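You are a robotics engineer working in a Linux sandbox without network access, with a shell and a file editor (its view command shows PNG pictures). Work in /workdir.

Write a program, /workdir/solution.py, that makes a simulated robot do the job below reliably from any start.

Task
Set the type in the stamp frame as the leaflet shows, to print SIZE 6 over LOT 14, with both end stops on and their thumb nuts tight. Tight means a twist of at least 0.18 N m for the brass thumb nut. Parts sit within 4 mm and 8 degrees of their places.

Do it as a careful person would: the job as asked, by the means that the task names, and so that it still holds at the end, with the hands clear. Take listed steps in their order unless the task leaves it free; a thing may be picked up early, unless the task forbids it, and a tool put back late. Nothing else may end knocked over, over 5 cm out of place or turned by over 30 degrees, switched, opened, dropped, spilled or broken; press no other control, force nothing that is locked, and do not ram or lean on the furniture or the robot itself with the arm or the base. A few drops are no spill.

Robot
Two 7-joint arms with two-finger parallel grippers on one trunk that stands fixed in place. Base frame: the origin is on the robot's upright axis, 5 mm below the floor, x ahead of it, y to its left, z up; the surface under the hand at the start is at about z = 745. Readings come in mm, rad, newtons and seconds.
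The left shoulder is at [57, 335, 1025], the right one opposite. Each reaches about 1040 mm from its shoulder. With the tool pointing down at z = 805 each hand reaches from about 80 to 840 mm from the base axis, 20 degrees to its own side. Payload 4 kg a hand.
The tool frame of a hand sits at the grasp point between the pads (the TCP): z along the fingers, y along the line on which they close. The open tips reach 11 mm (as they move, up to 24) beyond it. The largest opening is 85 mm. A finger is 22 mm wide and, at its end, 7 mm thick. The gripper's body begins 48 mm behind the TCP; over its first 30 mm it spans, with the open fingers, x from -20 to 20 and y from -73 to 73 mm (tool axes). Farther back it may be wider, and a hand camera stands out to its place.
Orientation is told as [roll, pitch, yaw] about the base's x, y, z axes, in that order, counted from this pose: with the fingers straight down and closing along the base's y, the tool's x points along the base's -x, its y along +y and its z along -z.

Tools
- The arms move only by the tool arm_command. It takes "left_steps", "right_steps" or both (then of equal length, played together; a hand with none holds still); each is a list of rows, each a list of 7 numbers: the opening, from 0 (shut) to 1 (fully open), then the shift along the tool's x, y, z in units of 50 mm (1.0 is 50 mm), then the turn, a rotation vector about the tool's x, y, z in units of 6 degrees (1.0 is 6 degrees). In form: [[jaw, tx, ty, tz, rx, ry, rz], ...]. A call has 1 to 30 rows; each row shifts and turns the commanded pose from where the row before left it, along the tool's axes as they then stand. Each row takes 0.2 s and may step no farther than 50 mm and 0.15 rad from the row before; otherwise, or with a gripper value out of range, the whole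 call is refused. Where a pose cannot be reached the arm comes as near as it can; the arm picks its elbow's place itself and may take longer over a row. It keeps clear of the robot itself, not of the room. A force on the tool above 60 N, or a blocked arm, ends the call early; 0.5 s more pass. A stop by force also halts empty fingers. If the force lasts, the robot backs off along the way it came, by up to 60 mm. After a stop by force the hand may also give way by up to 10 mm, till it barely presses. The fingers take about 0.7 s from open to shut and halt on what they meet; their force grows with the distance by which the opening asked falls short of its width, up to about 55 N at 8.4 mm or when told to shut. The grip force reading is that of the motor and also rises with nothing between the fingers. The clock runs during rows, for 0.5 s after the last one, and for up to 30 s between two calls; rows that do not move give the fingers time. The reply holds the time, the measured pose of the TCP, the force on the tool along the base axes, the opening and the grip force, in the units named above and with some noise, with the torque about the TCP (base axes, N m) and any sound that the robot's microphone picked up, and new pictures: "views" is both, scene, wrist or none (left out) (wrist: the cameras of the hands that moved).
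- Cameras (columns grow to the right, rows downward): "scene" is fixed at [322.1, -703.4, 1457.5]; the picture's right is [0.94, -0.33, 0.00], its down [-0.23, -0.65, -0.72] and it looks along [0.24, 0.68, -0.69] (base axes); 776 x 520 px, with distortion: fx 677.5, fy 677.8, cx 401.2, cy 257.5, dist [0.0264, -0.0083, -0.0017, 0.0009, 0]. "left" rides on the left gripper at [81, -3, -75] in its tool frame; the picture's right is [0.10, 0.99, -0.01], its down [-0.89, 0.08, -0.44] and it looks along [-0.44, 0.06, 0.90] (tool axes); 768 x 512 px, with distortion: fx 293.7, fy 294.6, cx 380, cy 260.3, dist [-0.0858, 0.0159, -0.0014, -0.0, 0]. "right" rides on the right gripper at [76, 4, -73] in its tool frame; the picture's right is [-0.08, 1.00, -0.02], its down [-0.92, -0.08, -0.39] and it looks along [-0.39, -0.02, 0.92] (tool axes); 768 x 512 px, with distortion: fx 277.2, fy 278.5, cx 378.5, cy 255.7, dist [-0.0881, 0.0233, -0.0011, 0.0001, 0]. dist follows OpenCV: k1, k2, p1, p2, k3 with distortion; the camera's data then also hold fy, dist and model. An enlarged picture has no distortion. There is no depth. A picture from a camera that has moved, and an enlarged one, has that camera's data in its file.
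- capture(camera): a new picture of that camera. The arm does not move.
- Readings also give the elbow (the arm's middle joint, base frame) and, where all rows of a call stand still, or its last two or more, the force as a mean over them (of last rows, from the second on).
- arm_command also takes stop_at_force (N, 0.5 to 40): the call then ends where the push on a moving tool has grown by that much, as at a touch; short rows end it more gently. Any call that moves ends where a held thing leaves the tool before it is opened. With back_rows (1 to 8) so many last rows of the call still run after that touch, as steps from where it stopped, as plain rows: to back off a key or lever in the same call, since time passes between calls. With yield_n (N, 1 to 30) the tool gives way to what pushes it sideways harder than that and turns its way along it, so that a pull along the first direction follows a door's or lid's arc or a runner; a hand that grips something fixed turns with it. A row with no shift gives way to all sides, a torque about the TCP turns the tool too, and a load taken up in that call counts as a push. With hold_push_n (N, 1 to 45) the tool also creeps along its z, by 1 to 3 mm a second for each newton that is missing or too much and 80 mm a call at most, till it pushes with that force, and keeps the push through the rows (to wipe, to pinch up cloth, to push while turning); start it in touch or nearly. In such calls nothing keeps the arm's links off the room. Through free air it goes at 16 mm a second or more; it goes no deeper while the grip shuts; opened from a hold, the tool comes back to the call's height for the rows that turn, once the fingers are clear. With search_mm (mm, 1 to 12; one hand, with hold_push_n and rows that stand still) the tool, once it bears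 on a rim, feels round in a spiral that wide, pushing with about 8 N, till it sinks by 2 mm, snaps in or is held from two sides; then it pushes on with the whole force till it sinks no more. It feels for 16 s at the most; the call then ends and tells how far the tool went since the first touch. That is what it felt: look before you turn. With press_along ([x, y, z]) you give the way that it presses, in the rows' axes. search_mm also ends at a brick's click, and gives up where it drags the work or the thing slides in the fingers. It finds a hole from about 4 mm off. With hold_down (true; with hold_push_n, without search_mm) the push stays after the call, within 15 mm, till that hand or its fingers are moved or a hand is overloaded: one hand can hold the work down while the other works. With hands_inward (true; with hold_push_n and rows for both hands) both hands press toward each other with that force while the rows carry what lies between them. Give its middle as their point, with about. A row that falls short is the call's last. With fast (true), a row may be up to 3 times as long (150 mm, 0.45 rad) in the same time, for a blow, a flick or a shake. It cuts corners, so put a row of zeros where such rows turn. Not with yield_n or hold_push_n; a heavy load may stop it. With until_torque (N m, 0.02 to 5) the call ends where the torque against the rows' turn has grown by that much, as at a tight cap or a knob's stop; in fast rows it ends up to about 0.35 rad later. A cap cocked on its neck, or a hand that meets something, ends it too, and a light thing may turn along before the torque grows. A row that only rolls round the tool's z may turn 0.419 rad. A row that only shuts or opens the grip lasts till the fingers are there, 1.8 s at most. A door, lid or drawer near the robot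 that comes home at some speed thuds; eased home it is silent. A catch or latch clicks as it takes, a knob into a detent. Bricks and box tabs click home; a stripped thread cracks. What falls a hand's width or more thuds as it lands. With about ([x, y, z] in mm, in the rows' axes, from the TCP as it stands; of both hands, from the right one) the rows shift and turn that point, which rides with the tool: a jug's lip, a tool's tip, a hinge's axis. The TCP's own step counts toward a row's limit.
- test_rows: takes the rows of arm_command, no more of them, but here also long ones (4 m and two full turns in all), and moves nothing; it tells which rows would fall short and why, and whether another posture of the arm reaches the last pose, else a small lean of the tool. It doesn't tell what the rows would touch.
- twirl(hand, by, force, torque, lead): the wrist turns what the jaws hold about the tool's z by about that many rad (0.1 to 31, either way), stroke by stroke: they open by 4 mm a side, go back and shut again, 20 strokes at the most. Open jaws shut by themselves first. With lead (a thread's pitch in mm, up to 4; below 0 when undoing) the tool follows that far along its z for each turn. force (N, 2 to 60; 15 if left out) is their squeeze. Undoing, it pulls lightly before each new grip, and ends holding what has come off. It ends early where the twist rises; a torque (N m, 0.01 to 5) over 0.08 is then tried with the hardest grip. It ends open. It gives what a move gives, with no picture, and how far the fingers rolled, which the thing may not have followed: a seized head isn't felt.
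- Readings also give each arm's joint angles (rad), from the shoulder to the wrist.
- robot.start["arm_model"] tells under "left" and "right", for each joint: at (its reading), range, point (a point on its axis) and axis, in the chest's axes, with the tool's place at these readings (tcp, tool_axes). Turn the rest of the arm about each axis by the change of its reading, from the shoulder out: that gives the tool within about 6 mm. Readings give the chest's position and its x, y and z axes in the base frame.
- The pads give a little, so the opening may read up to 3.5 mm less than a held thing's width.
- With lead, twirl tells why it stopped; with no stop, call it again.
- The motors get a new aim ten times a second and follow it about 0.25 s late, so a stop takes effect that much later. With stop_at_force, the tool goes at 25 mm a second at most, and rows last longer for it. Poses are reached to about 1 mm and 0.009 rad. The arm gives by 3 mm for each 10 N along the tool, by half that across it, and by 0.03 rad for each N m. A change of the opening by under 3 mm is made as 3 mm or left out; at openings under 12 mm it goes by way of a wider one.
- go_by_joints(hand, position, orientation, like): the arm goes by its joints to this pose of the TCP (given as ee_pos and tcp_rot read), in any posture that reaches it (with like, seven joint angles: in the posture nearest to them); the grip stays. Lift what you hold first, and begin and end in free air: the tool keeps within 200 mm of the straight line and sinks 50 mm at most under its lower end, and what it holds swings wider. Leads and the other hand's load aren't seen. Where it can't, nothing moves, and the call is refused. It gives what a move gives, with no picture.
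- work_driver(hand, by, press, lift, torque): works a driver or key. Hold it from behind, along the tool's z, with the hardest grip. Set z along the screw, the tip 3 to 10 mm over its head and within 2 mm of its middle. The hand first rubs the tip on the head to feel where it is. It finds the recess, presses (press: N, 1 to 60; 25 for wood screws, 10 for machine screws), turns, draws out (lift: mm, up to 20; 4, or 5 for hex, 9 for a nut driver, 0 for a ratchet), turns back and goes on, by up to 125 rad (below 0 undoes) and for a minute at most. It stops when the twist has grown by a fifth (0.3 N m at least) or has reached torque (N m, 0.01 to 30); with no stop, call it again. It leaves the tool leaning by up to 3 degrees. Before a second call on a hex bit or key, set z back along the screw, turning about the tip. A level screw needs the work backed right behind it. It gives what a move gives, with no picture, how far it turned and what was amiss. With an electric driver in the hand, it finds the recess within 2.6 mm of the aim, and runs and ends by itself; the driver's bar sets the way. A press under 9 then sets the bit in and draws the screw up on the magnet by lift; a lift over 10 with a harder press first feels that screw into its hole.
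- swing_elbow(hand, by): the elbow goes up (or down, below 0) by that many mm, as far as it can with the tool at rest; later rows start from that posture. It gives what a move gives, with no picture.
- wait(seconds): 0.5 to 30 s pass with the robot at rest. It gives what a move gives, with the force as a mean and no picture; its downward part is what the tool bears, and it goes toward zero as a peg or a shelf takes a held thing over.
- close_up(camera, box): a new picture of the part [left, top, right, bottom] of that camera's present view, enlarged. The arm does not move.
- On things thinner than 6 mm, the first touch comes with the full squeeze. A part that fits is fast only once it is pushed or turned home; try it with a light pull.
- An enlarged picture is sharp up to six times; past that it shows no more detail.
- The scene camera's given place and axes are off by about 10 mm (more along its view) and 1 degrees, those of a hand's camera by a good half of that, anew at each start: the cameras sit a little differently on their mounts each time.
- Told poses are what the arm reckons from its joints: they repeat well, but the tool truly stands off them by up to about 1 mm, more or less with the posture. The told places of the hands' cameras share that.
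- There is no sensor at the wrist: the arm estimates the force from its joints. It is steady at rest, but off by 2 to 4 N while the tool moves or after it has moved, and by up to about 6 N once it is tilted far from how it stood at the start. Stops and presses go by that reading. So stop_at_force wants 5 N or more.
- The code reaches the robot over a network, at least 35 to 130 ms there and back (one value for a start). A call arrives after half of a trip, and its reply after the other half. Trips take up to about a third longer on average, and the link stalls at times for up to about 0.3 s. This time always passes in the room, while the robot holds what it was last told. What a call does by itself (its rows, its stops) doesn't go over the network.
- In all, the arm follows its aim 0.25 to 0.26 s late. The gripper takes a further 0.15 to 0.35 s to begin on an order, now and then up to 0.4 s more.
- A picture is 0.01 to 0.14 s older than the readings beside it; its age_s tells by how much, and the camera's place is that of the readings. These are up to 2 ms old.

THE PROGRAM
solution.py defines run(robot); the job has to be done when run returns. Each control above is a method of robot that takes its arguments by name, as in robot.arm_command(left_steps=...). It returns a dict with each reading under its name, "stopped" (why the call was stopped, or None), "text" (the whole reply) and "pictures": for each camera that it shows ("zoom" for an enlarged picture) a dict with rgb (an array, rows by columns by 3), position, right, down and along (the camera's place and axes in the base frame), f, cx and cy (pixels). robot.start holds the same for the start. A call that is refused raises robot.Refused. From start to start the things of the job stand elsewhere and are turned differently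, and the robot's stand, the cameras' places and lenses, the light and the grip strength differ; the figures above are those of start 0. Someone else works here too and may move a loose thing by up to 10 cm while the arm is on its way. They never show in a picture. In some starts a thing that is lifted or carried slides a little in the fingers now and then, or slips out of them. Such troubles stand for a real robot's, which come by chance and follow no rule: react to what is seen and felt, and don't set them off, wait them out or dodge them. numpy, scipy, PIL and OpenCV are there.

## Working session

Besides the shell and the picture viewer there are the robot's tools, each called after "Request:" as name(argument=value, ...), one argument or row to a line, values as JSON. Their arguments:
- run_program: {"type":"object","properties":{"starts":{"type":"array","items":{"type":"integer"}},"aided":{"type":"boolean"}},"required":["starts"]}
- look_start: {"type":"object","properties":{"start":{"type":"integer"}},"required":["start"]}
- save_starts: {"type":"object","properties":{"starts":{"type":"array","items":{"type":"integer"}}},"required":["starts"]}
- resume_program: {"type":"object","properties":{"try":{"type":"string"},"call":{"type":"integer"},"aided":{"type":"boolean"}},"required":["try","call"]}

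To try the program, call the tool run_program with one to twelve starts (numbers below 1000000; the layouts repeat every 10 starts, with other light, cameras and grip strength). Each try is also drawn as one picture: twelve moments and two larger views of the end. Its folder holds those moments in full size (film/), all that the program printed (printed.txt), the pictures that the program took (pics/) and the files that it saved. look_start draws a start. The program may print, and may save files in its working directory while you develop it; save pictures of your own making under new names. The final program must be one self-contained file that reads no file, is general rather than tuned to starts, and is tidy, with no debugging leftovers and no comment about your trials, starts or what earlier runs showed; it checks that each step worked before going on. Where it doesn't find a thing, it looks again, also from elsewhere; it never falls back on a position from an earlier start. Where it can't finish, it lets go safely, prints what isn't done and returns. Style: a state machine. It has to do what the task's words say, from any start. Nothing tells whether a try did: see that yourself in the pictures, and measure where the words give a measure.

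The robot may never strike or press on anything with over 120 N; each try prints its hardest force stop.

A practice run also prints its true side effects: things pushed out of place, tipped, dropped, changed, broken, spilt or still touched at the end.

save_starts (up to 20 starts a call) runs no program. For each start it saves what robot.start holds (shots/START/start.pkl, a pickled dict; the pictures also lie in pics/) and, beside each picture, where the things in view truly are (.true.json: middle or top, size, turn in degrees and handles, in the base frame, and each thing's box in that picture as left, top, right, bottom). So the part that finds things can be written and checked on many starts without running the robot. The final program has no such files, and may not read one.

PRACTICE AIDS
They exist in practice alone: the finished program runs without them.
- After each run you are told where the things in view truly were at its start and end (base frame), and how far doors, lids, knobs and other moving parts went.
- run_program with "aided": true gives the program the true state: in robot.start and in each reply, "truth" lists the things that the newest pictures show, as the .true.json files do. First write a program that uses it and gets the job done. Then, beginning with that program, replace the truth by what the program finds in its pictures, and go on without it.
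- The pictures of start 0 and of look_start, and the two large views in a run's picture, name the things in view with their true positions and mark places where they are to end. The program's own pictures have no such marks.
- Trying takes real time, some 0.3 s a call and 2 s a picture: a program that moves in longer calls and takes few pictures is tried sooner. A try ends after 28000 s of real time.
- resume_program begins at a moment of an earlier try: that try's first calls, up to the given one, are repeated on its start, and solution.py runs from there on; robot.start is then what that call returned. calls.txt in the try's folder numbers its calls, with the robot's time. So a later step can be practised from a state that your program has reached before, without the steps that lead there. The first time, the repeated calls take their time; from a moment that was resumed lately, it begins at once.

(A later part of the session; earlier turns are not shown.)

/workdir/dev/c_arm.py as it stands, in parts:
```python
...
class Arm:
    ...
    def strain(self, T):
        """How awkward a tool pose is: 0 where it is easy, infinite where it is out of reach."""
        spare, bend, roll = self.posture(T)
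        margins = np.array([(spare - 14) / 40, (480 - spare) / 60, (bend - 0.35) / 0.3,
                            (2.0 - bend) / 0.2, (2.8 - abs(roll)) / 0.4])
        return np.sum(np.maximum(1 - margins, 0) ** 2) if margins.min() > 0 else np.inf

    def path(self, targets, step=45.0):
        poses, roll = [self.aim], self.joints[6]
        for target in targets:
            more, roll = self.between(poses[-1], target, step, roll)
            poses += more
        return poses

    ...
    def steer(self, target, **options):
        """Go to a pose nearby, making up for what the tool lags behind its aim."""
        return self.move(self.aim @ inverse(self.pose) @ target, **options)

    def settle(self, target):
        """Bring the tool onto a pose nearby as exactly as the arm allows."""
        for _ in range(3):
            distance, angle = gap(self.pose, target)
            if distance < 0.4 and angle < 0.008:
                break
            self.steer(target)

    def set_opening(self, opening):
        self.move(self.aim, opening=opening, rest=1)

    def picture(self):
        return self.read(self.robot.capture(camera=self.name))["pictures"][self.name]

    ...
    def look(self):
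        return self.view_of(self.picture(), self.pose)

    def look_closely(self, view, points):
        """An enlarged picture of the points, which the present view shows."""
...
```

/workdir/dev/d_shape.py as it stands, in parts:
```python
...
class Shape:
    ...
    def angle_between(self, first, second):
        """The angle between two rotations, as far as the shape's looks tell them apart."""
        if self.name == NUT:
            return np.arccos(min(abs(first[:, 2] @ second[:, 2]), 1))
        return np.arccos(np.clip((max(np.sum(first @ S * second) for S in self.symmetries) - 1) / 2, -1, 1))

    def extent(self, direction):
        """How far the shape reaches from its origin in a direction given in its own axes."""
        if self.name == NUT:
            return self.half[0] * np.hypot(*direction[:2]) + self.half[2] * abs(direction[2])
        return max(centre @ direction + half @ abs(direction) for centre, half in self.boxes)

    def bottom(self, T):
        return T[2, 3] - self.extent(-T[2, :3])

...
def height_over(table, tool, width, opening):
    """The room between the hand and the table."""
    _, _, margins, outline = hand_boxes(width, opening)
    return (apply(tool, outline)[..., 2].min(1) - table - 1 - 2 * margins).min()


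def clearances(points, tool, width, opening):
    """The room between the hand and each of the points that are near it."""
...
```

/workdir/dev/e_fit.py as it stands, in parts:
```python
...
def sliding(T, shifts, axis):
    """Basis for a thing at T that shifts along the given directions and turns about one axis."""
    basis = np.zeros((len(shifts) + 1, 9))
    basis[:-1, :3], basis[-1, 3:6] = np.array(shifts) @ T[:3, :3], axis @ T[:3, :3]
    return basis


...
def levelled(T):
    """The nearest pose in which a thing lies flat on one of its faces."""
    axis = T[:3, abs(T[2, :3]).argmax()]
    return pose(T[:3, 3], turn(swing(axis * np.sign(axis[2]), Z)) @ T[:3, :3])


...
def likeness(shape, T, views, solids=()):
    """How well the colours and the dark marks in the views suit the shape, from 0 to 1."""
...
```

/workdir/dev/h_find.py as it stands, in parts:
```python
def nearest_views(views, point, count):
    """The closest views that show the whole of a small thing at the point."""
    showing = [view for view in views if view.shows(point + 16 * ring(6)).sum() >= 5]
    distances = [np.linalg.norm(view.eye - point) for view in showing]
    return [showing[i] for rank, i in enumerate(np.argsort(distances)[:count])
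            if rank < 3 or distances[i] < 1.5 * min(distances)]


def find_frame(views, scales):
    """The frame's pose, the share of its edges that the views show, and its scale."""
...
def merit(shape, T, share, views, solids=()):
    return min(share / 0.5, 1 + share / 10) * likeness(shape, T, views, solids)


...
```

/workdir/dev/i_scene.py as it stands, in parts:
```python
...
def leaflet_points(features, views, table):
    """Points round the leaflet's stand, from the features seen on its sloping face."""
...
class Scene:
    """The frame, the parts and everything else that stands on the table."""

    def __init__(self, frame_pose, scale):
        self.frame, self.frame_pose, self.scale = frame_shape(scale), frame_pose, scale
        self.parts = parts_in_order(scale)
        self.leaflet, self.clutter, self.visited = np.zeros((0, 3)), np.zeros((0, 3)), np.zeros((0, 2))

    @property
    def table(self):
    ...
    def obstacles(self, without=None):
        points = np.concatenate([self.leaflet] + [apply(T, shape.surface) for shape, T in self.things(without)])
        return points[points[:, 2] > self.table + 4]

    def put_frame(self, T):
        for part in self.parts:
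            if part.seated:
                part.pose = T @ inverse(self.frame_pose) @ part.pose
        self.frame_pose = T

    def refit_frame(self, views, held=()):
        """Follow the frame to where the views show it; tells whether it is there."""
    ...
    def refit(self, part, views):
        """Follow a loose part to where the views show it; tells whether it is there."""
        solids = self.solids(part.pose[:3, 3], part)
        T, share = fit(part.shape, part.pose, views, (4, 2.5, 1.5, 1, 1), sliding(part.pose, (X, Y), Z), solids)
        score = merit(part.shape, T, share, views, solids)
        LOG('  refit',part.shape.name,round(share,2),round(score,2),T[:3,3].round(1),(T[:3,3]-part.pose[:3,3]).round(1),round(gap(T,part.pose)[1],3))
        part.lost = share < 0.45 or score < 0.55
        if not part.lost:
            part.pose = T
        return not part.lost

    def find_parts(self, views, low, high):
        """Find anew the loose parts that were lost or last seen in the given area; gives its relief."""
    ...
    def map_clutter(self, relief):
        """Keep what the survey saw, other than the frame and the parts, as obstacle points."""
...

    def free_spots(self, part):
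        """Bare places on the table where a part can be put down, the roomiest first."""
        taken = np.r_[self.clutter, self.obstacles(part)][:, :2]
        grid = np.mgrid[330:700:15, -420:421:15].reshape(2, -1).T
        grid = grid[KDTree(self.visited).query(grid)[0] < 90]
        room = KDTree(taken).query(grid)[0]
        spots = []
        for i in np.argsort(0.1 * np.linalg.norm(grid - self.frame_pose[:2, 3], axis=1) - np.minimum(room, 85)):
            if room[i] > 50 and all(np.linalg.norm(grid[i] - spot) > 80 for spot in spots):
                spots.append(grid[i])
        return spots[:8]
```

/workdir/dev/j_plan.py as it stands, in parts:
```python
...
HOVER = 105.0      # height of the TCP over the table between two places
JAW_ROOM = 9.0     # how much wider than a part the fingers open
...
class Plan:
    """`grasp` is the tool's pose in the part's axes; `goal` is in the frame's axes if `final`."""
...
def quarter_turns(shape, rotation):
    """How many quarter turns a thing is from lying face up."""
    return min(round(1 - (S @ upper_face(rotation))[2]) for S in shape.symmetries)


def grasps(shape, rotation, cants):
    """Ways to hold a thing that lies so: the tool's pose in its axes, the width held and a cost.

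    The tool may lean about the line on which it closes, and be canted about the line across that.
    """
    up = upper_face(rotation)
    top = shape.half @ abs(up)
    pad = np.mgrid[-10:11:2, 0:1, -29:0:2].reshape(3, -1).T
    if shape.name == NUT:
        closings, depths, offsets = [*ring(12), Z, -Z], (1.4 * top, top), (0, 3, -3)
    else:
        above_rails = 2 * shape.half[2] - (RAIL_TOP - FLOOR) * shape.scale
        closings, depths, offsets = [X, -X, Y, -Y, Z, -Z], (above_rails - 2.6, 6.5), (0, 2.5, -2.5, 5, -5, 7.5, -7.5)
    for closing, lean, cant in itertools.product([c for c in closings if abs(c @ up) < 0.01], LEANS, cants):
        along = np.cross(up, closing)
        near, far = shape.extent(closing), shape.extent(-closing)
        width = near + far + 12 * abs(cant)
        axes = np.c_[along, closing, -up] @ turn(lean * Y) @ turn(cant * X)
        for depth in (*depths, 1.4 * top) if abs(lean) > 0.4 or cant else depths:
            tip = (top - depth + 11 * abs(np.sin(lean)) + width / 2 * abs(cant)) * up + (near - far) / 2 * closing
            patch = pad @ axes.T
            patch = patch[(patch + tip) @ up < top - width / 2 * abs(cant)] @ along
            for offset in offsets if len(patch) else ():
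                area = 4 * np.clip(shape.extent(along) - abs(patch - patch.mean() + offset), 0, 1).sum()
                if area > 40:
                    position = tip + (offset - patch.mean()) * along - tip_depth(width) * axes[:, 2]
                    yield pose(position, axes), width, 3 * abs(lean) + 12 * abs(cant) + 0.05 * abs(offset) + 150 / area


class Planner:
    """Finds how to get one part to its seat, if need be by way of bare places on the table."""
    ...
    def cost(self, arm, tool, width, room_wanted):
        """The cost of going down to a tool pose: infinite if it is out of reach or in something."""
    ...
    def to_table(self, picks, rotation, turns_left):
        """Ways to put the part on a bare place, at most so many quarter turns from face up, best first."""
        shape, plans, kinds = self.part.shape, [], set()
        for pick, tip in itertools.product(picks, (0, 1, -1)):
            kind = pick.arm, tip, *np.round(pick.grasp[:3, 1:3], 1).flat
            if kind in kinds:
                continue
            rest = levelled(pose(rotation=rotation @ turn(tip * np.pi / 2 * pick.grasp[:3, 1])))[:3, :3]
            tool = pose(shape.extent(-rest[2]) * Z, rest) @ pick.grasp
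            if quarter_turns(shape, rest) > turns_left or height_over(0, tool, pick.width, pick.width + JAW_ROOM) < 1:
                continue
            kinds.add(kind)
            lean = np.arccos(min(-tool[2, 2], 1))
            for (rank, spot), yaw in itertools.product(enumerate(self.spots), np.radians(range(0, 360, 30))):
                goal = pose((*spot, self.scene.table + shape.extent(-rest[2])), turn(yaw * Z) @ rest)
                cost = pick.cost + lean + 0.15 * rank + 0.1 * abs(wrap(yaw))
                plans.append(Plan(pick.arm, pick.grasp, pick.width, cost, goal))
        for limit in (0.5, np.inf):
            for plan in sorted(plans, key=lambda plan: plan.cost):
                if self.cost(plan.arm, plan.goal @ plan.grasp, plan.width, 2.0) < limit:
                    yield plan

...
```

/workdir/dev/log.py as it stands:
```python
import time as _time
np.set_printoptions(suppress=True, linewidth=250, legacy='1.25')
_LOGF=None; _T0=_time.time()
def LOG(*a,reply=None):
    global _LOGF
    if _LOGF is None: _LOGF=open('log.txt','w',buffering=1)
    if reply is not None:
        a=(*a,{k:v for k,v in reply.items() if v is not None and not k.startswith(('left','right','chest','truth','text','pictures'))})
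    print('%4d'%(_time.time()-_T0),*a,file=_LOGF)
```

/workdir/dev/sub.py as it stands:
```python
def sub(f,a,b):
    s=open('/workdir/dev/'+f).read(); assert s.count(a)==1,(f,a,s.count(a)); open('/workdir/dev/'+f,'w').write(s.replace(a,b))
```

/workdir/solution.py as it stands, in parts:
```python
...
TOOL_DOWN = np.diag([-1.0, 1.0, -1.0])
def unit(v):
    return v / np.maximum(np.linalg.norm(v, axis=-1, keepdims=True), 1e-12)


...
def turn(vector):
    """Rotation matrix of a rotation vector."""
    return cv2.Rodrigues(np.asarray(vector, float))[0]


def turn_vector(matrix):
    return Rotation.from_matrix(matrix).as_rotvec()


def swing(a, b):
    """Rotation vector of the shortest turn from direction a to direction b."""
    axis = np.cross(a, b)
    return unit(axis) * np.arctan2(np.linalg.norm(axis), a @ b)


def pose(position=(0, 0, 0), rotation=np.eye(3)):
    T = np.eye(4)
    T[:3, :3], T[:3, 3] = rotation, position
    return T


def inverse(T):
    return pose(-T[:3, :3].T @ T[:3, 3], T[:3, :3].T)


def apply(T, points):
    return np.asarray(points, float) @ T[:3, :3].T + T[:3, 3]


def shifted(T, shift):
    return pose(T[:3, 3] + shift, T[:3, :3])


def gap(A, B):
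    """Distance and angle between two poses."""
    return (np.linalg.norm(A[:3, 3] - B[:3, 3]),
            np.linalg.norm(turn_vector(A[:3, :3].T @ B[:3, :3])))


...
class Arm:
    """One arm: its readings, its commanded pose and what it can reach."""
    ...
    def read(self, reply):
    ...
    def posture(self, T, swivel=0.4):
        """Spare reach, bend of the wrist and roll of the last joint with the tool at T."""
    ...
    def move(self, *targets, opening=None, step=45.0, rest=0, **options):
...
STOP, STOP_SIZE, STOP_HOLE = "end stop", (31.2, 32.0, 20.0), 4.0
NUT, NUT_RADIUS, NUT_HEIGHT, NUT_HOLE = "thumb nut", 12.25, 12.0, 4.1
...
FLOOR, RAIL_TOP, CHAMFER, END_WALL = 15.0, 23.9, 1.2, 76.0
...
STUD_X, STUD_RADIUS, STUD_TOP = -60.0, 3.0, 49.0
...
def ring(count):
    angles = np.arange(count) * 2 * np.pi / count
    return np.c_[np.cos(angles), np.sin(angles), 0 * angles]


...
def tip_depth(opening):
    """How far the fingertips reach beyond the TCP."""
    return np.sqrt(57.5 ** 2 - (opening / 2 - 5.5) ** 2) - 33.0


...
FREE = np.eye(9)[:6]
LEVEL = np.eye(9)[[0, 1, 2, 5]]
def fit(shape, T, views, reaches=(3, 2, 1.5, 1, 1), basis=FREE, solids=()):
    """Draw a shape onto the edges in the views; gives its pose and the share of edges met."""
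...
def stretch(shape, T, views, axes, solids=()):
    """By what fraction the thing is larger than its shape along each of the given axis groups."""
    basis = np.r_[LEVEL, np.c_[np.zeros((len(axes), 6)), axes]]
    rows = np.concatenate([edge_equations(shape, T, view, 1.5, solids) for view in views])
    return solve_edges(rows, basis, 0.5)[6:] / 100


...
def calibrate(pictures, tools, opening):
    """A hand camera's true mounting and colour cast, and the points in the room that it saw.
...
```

```bash
cd /workdir; python - <<'EOF'
exec(open('/workdir/dev/sub.py').read())
sub('j_plan.py','''            if quarter_turns(shape, rest) > turns_left or height_over(0, tool, pick.width, pick.width + JAW_ROOM) < 1:
                continue
            kinds.add(kind)
''','''            drop = max(1 - height_over(0, tool, pick.width, pick.width + JAW_ROOM), 0)
            if quarter_turns(shape, rest) > turns_left or drop > (7 if shape.name == NUT or not tip else 0):
                continue
            kinds.add(kind)
''')
sub('j_plan.py',"self.scene.table + shape.extent(-rest[2]))","self.scene.table + drop + shape.extent(-rest[2]))")
sub('j_plan.py',"(1.4 * top, top), (0, 3, -3)","(1.4 * top,), (0, 3, -3)")
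EOF
cat > dev/k_job.py <<'EOF'
# ---------------------------------------------------------------- the job

# Tool poses for the left hand (x, y, z, yaw, lean), mirrored for the right one.
SURVEY = [(500, 300, 970, 0.15, 0.15), (690, 330, 970, 0.2, -0.1), (690, 90, 970, -0.15, -0.1),
          (430, 70, 950, -0.3, -0.25), (560, 40, 990, 1.5, 0), (660, 220, 990, 3.0, 0), (560, 380, 990, 4.4, 0)]
PARKED = (390, 450, 1010, 0.8, 0)
TOUCH = 8.0            # N
THREAD_PITCH = 1.0
NUT_TORQUE = 0.35      # N m; the wrist's estimate is rough, so well over the 0.18 asked for
TRIES_PER_PART = 14
SURVEYS = 4


class State(enum.Enum):
    SURVEY, SEARCH, CHOOSE, APPROACH, GRASP, CARRY, PUT_ASIDE, SET, CHECK, TIGHTEN, INSPECT, RETIRE, END = range(13)


def mirrored(arm, x, y, z, yaw, lean):
    return pose((x, y * arm.side, z), turn(yaw * arm.side * Z) @ turn(lean * Y) @ TOOL_DOWN)


class Job:
    """The state machine: each state is a method of the same name that returns the next state."""

    def __init__(self, robot):
        self.robot = robot
        self.arms = [Arm(robot, "left"), Arm(robot, "right")]
        self.arm = self.arms[1]
        self.scene = self.part = self.plan = None
        self.holding = False
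        self.features = np.zeros((0, 3))
        self.surveys = 0

    def run(self):
        state = State.SURVEY
        while state is not State.END:
            LOG(state.name, self.part and self.part.shape.name)
            try:
                state = getattr(self, state.name.lower())()
            except self.robot.Refused as refusal:
                print("A call was refused:", refusal)
                state = State.END if state is State.RETIRE else State.RETIRE
        undone = [part.shape.name for part in self.scene.parts if not part.done] if self.scene else ["everything"]
        print("Not done: " + ", ".join(undone) if undone else "SIZE 6 over LOT 14 is set and both nuts are tight.")

    # ---- moving about

    def use(self, arm):
        if arm is not self.arm:
            self.park()
            self.arm = arm

    def park(self):
        self.travel(mirrored(self.arm, *PARKED))

    def raised(self, T):
        return shifted(T, max(self.scene.table + HOVER - T[2, 3], 0) * Z)

    def travel(self, target, **options):
        """Go up, then over to the target, keeping clear of the leaflet."""
        if self.scene is None:
            return self.arm.move(target, rest=1, **options)
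        start = self.raised(self.arm.aim)
        if gap(start, self.arm.aim)[0] > 15 and not self.arm.move(start, step=25) and self.holding:
            return False
        ways = [[target]] + [[shifted(start, back), shifted(target, back), target]
                             for back in ((-70, 0, 0), (-150, 0, 0), (-60, 70 * self.arm.side, 0), (-230, 0, 0))]

        def room(way):
            return min(clearances(self.scene.leaflet, T, 30, WIDE_OPEN).min(initial=25) for T in self.arm.path(way))

        return self.arm.move(*max(ways, key=lambda way: room(way) + 4 * (len(way) == 1)), rest=1, **options)

    def lower(self, target):
        """Go gently down to the target; gives by how much the tool stays above it."""
        self.arm.steer(target, step=4, stop_at_force=TOUCH)
        return self.arm.pose[2, 3] - target[2, 3]

    def release(self):
        self.arm.set_opening(min(max(self.plan.width, self.arm.width) + JAW_ROOM, WIDE_OPEN))
        self.holding = False
        self.arm.move(self.raised(self.arm.aim), step=25, rest=1)

    def look_around(self, point, count):
        """Views of a point from well-spread sides, by the arm that is nearer to it."""
        self.use(min(self.arms, key=lambda arm: np.linalg.norm(arm.shoulder - point) - 90 * (arm is self.arm)))
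        options = []
        for lean, yaw in itertools.product([0 * Z, *0.3 * ring(8), *0.55 * ring(8)], np.radians(range(0, 360, 45))):
            rotation = turn(lean) @ turn(yaw * Z) @ TOOL_DOWN
            T = pose((*point[:2], self.scene.table) - 165 * rotation[:, 2], rotation)
            if self.arm.strain(T) < 0.3 and clearances(self.scene.leaflet, T, 30, WIDE_OPEN).min(initial=25) > 15:
                options.append(T)
        if not options:
            return []
        eyes = np.array([apply(T, (80, 0, -75)) for T in options])
        chosen = [np.argmin([gap(T, self.arm.pose)[1] for T in options])]
        while len(chosen) < min(count, len(options)):
            chosen.append(KDTree(eyes[chosen]).query(eyes)[0].argmax())
        views = []
        for T in sorted((options[i] for i in chosen), key=lambda T: -self.arm.posture(T)[2] * self.arm.joints[6]):
            self.travel(T, opening=WIDE_OPEN)
            views.append(self.arm.look())
        return views

    # ---- the held part

    def still_held(self):
        self.holding = self.arm.width > 0.6 * self.plan.width
        self.part.pose = self.arm.pose @ inverse(self.plan.grasp)
        return self.holding

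    def see_held(self, view):
        """Measure how the part sits in the fingers; tells whether it could be seen there."""
        shape, tool, best = self.part.shape, self.arm.pose, (0, 0, None)
        expected = tool @ inverse(self.plan.grasp)
        for angle, shift in itertools.product((0, 0.3, -0.3, 0.6, -0.6), (0 * Z, 6 * Z, 6 * X, -6 * X)):
            T = pose(expected[:3, 3] + tool[:3, :3] @ shift, turn(angle * tool[:3, 1]) @ expected[:3, :3])
            T, share = fit(shape, T, [view], (4, 3, 2, 1.5), sliding(T, tool[:3, :3].T, tool[:3, 1]))
            T, share = fit(shape, T, [view], (1.5, 1, 1))
            best = max(best, (share * likeness(shape, T, [view]), share, T), key=lambda option: option[0])
            if best[0] > 0.62:
                break
        if best[2] is not None: LOG('  held',round(best[0],2),round(best[1],2),((best[2][:3,3]-expected[:3,3])@tool[:3,:3]).round(1),(turn_vector(best[2][:3,:3]@expected[:3,:3].T)@tool[:3,:3]).round(3),'abs',(inverse(tool)@best[2])[1].round(3))
        if best[0] < 0.3:
            return False
        held = inverse(tool) @ best[2]
        across = held[:3, abs(held[1, :3]).argmax()] if shape.name != NUT else unit(Y - held[:3, 2] * held[1, 2])
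        squaring = swing(across * np.sign(across[1]), Y)
        if np.linalg.norm(squaring) < 0.06:
            held = pose(held[:3, 3], turn(squaring) @ held[:3, :3])
        self.plan.grasp, self.part.pose = inverse(held), tool @ held
        return True

    def seat_error(self, part):
        """How far a part is from its seat, in the frame's axes, and by what angle it is turned."""
        T = inverse(self.scene.frame_pose) @ part.pose
        return T[:3, 3] - part.seat[:3, 3], part.shape.angle_between(T[:3, :3], part.seat[:3, :3])

    def confirm(self, part, views, tolerance):
        """See whether a part is in its seat, and note it."""
        scene, shape = self.scene, part.shape
        solids = scene.solids(part.pose[:3, 3], part)
        if shape.name == NUT:
            fits = [fit(shape, shifted(scene.frame_pose @ part.seat, rise * Z), views, (2, 1.5, 1), FREE[[2]], solids)
                    for rise in (0, 3, 6, 9, 12)]
            T, share = max(fits, key=lambda option: option[1])
        else:
            T, share = fit(shape, scene.frame_pose @ part.seat, views, (4, 2.5, 1.5, 1), LEVEL[[0, 1, 3]], solids)
        score = merit(shape, T, share, views, solids)
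        part.lost = share < 0.45 or score < 0.5
        if not part.lost:
            part.pose = T
        error, angle = self.seat_error(part)
        LOG('  confirm',shape.name,round(share,2),round(score,2),error.round(1),round(angle,3))
        part.seated = not part.lost and np.hypot(*error[:2]) < tolerance and error[2] < 11 and angle < 0.1
        return part.seated

    # ---- the states

    def survey(self):
        """Look over the whole table with both hands; find the frame, the parts and the obstacles."""
        if self.surveys == SURVEYS:
            return State.RETIRE
        aside = self.surveys * np.array((-15, 25 * (-1) ** self.surveys, 0))
        self.surveys += 1
        views = []
        for arm in self.arms:
            self.use(arm)
            pictures, tools = [], []
            for place in SURVEY:
                self.travel(shifted(mirrored(arm, *place), aside), opening=WIDE_OPEN)
                pictures.append(arm.picture())
                tools.append(arm.pose)
            if self.scene is None:
                arm.mount, arm.cast, features = calibrate(pictures, tools, arm.width)
                self.features = np.r_[self.features, features]
            views += map(arm.view_of, pictures, tools)
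        T, share, scale = find_frame(views, (self.scene.scale,) if self.scene else (0.94, 1.0, 1.06))
        LOG('frame',T[:3,3],share,scale)
        if share < 0.42:
            return State.SURVEY
        if self.scene is None:
            self.scene = Scene(T, scale)
            self.scene.leaflet = leaflet_points(self.features, views, self.scene.table)
        self.scene.put_frame(T)
        self.scene.map_clutter(self.scene.find_parts(views, ROOM_LOW, ROOM_HIGH))
        return State.CHOOSE

    def search(self):
        """Look again, from several sides, where the part was last known to be."""
        self.part.lost, point = True, self.part.pose[:3, 3]
        views = self.look_around(point, 5)
        if np.linalg.norm(point - self.scene.frame_pose[:3, 3]) < 160:
            if not self.scene.refit_frame(views):
                return State.SURVEY
            for part in self.scene.parts:
                if part.seated:
                    self.confirm(part, nearest_views(views, part.pose[:3, 3], 3), 3.0)
        self.scene.find_parts(views, point[:2] - 220, point[:2] + 220)
        return State.CHOOSE

    def choose(self):
        """Take the next part in the leaflet's order, or what lies in its way, and plan its next move."""
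        part = next((part for part in self.scene.parts if not part.done), None)
        if part is None:
            return State.INSPECT
        if part.lost:
            return State.SURVEY
        blocker = None if part.seated else self.scene.in_the_way(part)
        self.part = blocker or part
        self.part.tries += 1
        if self.part.tries > TRIES_PER_PART:
            return State.RETIRE
        if part.seated:
            return State.TIGHTEN
        self.part.seated = False
        self.plan = Planner(self.scene, self.arms, self.part).plan(aside=blocker is not None)
        if self.plan: LOG(' plan',self.part.shape.name,self.plan.arm.name,self.plan.final,round(self.plan.cost,1),round(self.plan.width,2),self.plan.grasp[:3,2:].T.round(2).tolist())
        return State.APPROACH if self.plan else State.SEARCH

    def approach(self):
        """Come over the part and see, twice on the way down, that it still lies there."""
        part, plan = self.part, self.plan
        self.use(plan.arm)
        planned = part.pose
        if not self.travel(self.raised(planned @ plan.grasp), opening=plan.width + JAW_ROOM):
            return State.CHOOSE
        view = self.arm.look()
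        if not self.scene.refit(part, [view]):
            return State.SEARCH
        if part.shape.name == STOP:
            zoom = self.arm.look_closely(view, apply(part.pose, part.shape.surface))
            T = fit(part.shape, part.pose, [zoom], (1.5, 1), LEVEL)[0]
            LOG('  stretch', stretch(part.shape, T, [zoom], [(1, -1, 0)]),stretch(part.shape, T, [view], [(1, -1, 0)]))
            if stretch(part.shape, T, [zoom], [(1, -1, 0)])[0] > 0.0125 and part.tries < 4:
                part.pose = part.pose @ pose(rotation=turn(np.pi / 2 * Z))
        if gap(part.pose, planned)[0] > 3 or part.shape.angle_between(part.pose[:3, :3], planned[:3, :3]) > 0.1:
            return State.CHOOSE
        self.arm.move(shifted(part.pose @ plan.grasp, 24 * Z), step=20, rest=1)
        return State.GRASP if self.scene.refit(part, [self.arm.look()]) else State.SEARCH

    def grasp(self):
        part, plan, arm = self.part, self.plan, self.arm
        if self.lower(part.pose @ plan.grasp) > 3.5:
            arm.move(self.raised(arm.aim), step=25)
            return State.SEARCH
        arm.set_opening(0.0)
        LOG('  width',arm.width,round(arm.width-plan.width,2))
        if not -7 < arm.width - plan.width < 3:
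            self.release()
            return State.SEARCH
        plan.grasp, self.holding = inverse(part.pose) @ arm.pose, True
        return State.CARRY

    def carry(self):
        plan = self.plan
        goal = self.scene.frame_pose @ plan.goal if plan.final else plan.goal
        arrived = self.travel(self.raised(goal @ plan.grasp))
        if not self.still_held():
            return State.SEARCH
        if not arrived:
            return self.replan(aside=True)
        return State.SET if plan.final else State.PUT_ASIDE

    def replan(self, aside):
        """Find a place for the part as it now sits in the fingers."""
        self.part.tries += 1
        held = Plan(self.arm, self.plan.grasp, self.plan.width)
        plan = Planner(self.scene, [self.arm] if not aside else self.arms, self.part).plan(held, aside)
        if plan is None or self.part.tries > TRIES_PER_PART:
            return State.RETIRE
        self.plan = plan
        return State.CARRY

    def put_aside(self):
        """Put the part on a bare place, from where it can be taken better."""
        part, plan, arm = self.part, self.plan, self.arm
        self.see_held(arm.look())
        arm.move(shifted(plan.goal @ plan.grasp, 25 * Z), step=20)
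        self.lower(plan.goal @ plan.grasp)
        if self.still_held():
            self.release()
            part.pose = levelled(part.pose)
            if not quarter_turns(part.shape, part.pose[:3, :3]) and self.scene.refit(part, [arm.look()]):
                return State.CHOOSE
        return State.SEARCH

    def set(self):
        """Lower the part into its channel or onto its stud; type is then slid up to its neighbour."""
        part, plan, arm, scene = self.part, self.plan, self.arm, self.scene
        on_stud = part.shape.name in (STOP, NUT)
        back = 0.0 if on_stud else 3.5
        entry = (STUD_TOP if on_stud else RAIL_TOP) * scene.scale - part.shape.bottom(part.seat)

        def tool(along, up):
            return scene.frame_pose @ shifted(plan.goal, (along, 0, up)) @ plan.grasp

        for height in (entry + (8 if on_stud else 19), entry + 3):
            view = arm.look()
            if not self.still_held():
                return State.SEARCH
            if not self.see_held(view) or not scene.refit_frame([view], part.shape.solids(part.pose)):
                return self.replan(aside=True)
            if Planner(scene, [arm], part).cost(arm, tool(-1, 1), plan.width, 1) == np.inf:
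                return self.replan(aside=True)
            arm.steer(tool(-back, height), step=10)
        arm.settle(tool(-back, entry + 3))
        depth = entry - 5.5 if part.shape.name == NUT else 0.3
        short = self.lower(tool(-back, depth))
        LOG('  short',round(short,1))
        if not self.still_held():
            self.release()
            return State.CHECK
        if short > 3:
            arm.move(self.raised(arm.aim), step=20)
            return self.replan(aside=part.tries % 3 == 0)
        if not on_stud:
            miss = (tool(0.6, 0)[:3, 3] - arm.pose[:3, 3]) @ scene.frame_pose[:3, 0]
            arm.shift(miss * scene.frame_pose[:3, 0], step=1.5)
            LOG('  slid',((arm.pose[:3,3]-tool(0,0)[:3,3])@scene.frame_pose[:3,:3]).round(1))
        self.still_held()
        self.release()
        return State.CHECK

    def check(self):
        view = self.arm.look()
        self.scene.refit_frame([view], self.part.shape.solids(self.part.pose))
        self.confirm(self.part, [view], 1.8 if self.part.tries < 5 else 3.0)
        return State.SEARCH if self.part.lost else State.CHOOSE

    def tighten(self):
        """Run the nut down its stud by a few turns, or, once it is down, twist it tight."""
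        part, scene = self.part, self.scene
        width = 2 * part.shape.half[0] + 1
        grasps = [pose(part.pose[:3, 3] + (tip_depth(width) + 0.3) * Z, turn(yaw * Z) @ TOOL_DOWN)
                  for yaw in np.radians(range(0, 360, 15))]
        arm, tool = min(itertools.product(self.arms, grasps), key=lambda option: (
            option[0].strain(self.raised(option[1])) + 0.5 * (option[0] is not self.arm)
            + 0.1 * abs(option[0].posture(option[1])[2] - option[0].joints[6])))
        self.use(arm)
        self.plan = Plan(arm, inverse(part.pose) @ tool, width)
        self.travel(self.raised(tool), opening=width + JAW_ROOM + 3)
        view = arm.look()
        if not scene.refit_frame([view]) or not self.confirm(part, [view], 3.0):
            return State.SEARCH
        tool[:3, 3] = part.pose[:3, 3] + (tip_depth(width) + 0.3) * Z
        arm.move(shifted(tool, 14 * Z), step=20)
        if self.lower(tool) > 2.5:
            return State.CHOOSE
        arm.settle(tool)
        stops = []
        for angle in (2 * np.pi * (self.seat_error(part)[0][2] / THREAD_PITCH + 1.5), 1.0):
            reply = arm.read(self.robot.twirl(hand=arm.name, by=float(np.clip(angle, 1, 31)),
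                                              lead=THREAD_PITCH, torque=NUT_TORQUE))
            LOG('  twirl',(arm.pose[:3,3]-tool[:3,3]).round(1),arm.force,reply=reply)
            stops.append("torque" in (reply["stopped"] or ""))
            if not stops[-1]:
                break
        arm.aim, arm.opening = arm.pose, arm.width
        arm.move(self.raised(arm.aim), step=25, rest=1)
        view = arm.look()
        scene.refit_frame([view])
        part.tight = self.confirm(part, [view], 3.0) and all(stops) and self.seat_error(part)[0][2] < 2.0
        return State.SEARCH if part.lost else State.CHOOSE

    def inspect(self):
        """Look the finished frame over; whatever is out of its seat is taken up again."""
        views = self.look_around(self.scene.frame_pose[:3, 3], 3)
        self.scene.refit_frame(views)
        for part in self.scene.parts:
            self.confirm(part, nearest_views(views, part.pose[:3, 3], 3), 3.5)
        return State.RETIRE

    def retire(self):
        """Put down whatever is held and take the hands clear."""
        if self.holding:
            self.lower(shifted(self.arm.pose, (self.scene.table - self.part.shape.bottom(self.part.pose)) * Z))
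            self.release()
        self.park()
        return State.END


def run(robot):
    Job(robot).run()
EOF
python - <<'EOF'
exec(open('/workdir/dev/sub.py').read())
sub('i_scene.py','''    def free_spots(''','''    def in_the_way(self, part):
        """Another part that lies where this one has to go in, the one nearest the open end first."""
        seat, later = self.frame_pose @ part.seat, self.parts[self.parts.index(part) + 1:]
        low, high = -part.shape.half - (16, 12, 0), part.shape.half + (0, 12, 40)
        for other in reversed(later):
            if not other.lost:
                points = apply(inverse(seat) @ other.pose, other.shape.surface)
                if ((points > low) & (points < high)).all(1).any():
                    return other
        return None

    def free_spots(''')
sub('i_scene.py','''        if not part.lost:
            part.pose = T
        return not part.lost''','''        if not part.lost:
            part.pose = pose(T[:3, 3], part.pose[:3, :3]) if part.shape.name == NUT else T
        return not part.lost''')
EOF
cat > dev/build.sh <<'EOF'
cd /workdir; cat dev/a_*.py dev/log.py dev/[b-k]_*.py > solution.py; python -c "import ast;ast.parse(open('solution.py').read())"
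EOF
sh dev/build.sh; wc solution.py
```

```text
 1678  9914 82763 solution.py
```

Request:
run_program(
  starts=[0],
)

```text
start 0: the program crashed; ended at 4 s after 3 calls; force stops 0; side effects: none; picture: runs/010_start0/film.png
truly, at the start (base frame, mm): stamp frame middle [558.0, 12.0, 770.0], turned -88.0 degrees; letter s block middle [678.0, -339.0, 765.0], turned 113.0 degrees; letter i block middle [456.0, 116.0, 757.0], turned 155.0 degrees; letter z block middle [433.0, 49.0, 757.0], turned 27.0 degrees; letter e block middle [799.0, 149.0, 757.0], turned 173.0 degrees; wide spacer middle [836.0, 228.0, 755.0], turned 87.0 degrees; figure six block middle [411.0, -153.0, 757.0], turned 68.0 degrees; letter l block middle [737.0, 110.0, 765.0], turned -10.0 degrees; letter o block middle [689.0, -36.0, 757.0], turned 147.0 degrees; letter t block middle [699.0, 39.0, 757.0], turned -177.0 degrees; narrow spacer middle [746.0, -15.0, 755.0], turned 106.0 degrees; figure one block middle [711.0, 269.0, 765.0], turned 42.0 degrees; figure four block middle [444.0, -46.0, 757.0], turned -81.0 degrees; end stop middle [775.0, 281.0, 762.0], turned 8.0 degrees; end stop middle [497.0, -342.0, 755.0], turned -90.0 degrees; brass thumb nut middle [751.0, 182.0, 758.0], turned -99.0 degrees
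truly, at the end (base frame, mm): stamp frame middle [558.0, 12.0, 770.0], turned -88.0 degrees; letter s block middle [678.0, -339.0, 765.0], turned 113.0 degrees; letter i block middle [456.0, 116.0, 757.0], turned 155.0 degrees; letter z block middle [433.0, 49.0, 757.0], turned 27.0 degrees; letter e block middle [799.0, 149.0, 757.0], turned 173.0 degrees; wide spacer middle [836.0, 228.0, 755.0], turned 87.0 degrees; figure six block middle [411.0, -153.0, 757.0], turned 68.0 degrees; letter l block middle [737.0, 110.0, 765.0], turned -10.0 degrees; letter o block middle [689.0, -36.0, 757.0], turned 147.0 degrees; letter t block middle [699.0, 39.0, 757.0], turned -177.0 degrees; narrow spacer middle [746.0, -15.0, 755.0], turned 106.0 degrees; figure one block middle [711.0, 269.0, 765.0], turned 42.0 degrees; figure four block middle [444.0, -46.0, 757.0], turned -81.0 degrees; end stop middle [775.0, 281.0, 762.0], turned 8.0 degrees; end stop middle [497.0, -342.0, 755.0], turned -90.0 degrees; brass thumb nut middle [751.0, 182.0, 758.0], turned -99.0 degrees
Traceback (most recent call last):
  File "solution.py", line 1678, in run
    Job(robot).run()
    ~~~~~~~~~~~~~~^^
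  File "solution.py", line 1333, in run
    state = getattr(self, state.name.lower())()
  File "solution.py", line 1466, in survey
    pictures.append(arm.picture())
                    ~~~~~~~~~~~^^
  File "solution.py", line 307, in picture
    return self.read(self.robot.capture(camera=self.name))["pictures"][self.name]
           ~~~~~~~~~^^^^^^^^^^^^^^^^^^^^^^^^^^^^^^^^^^^^^^
  File "solution.py", line 209, in read
    rotation = Rotation.from_euler("xyz", reply[self.name + "_tcp_rot"]).as_matrix()
                                          ~~~~~^^^^^^^^^^^^^^^^^^^^^^^^
KeyError: 'left_tcp_rot'
```

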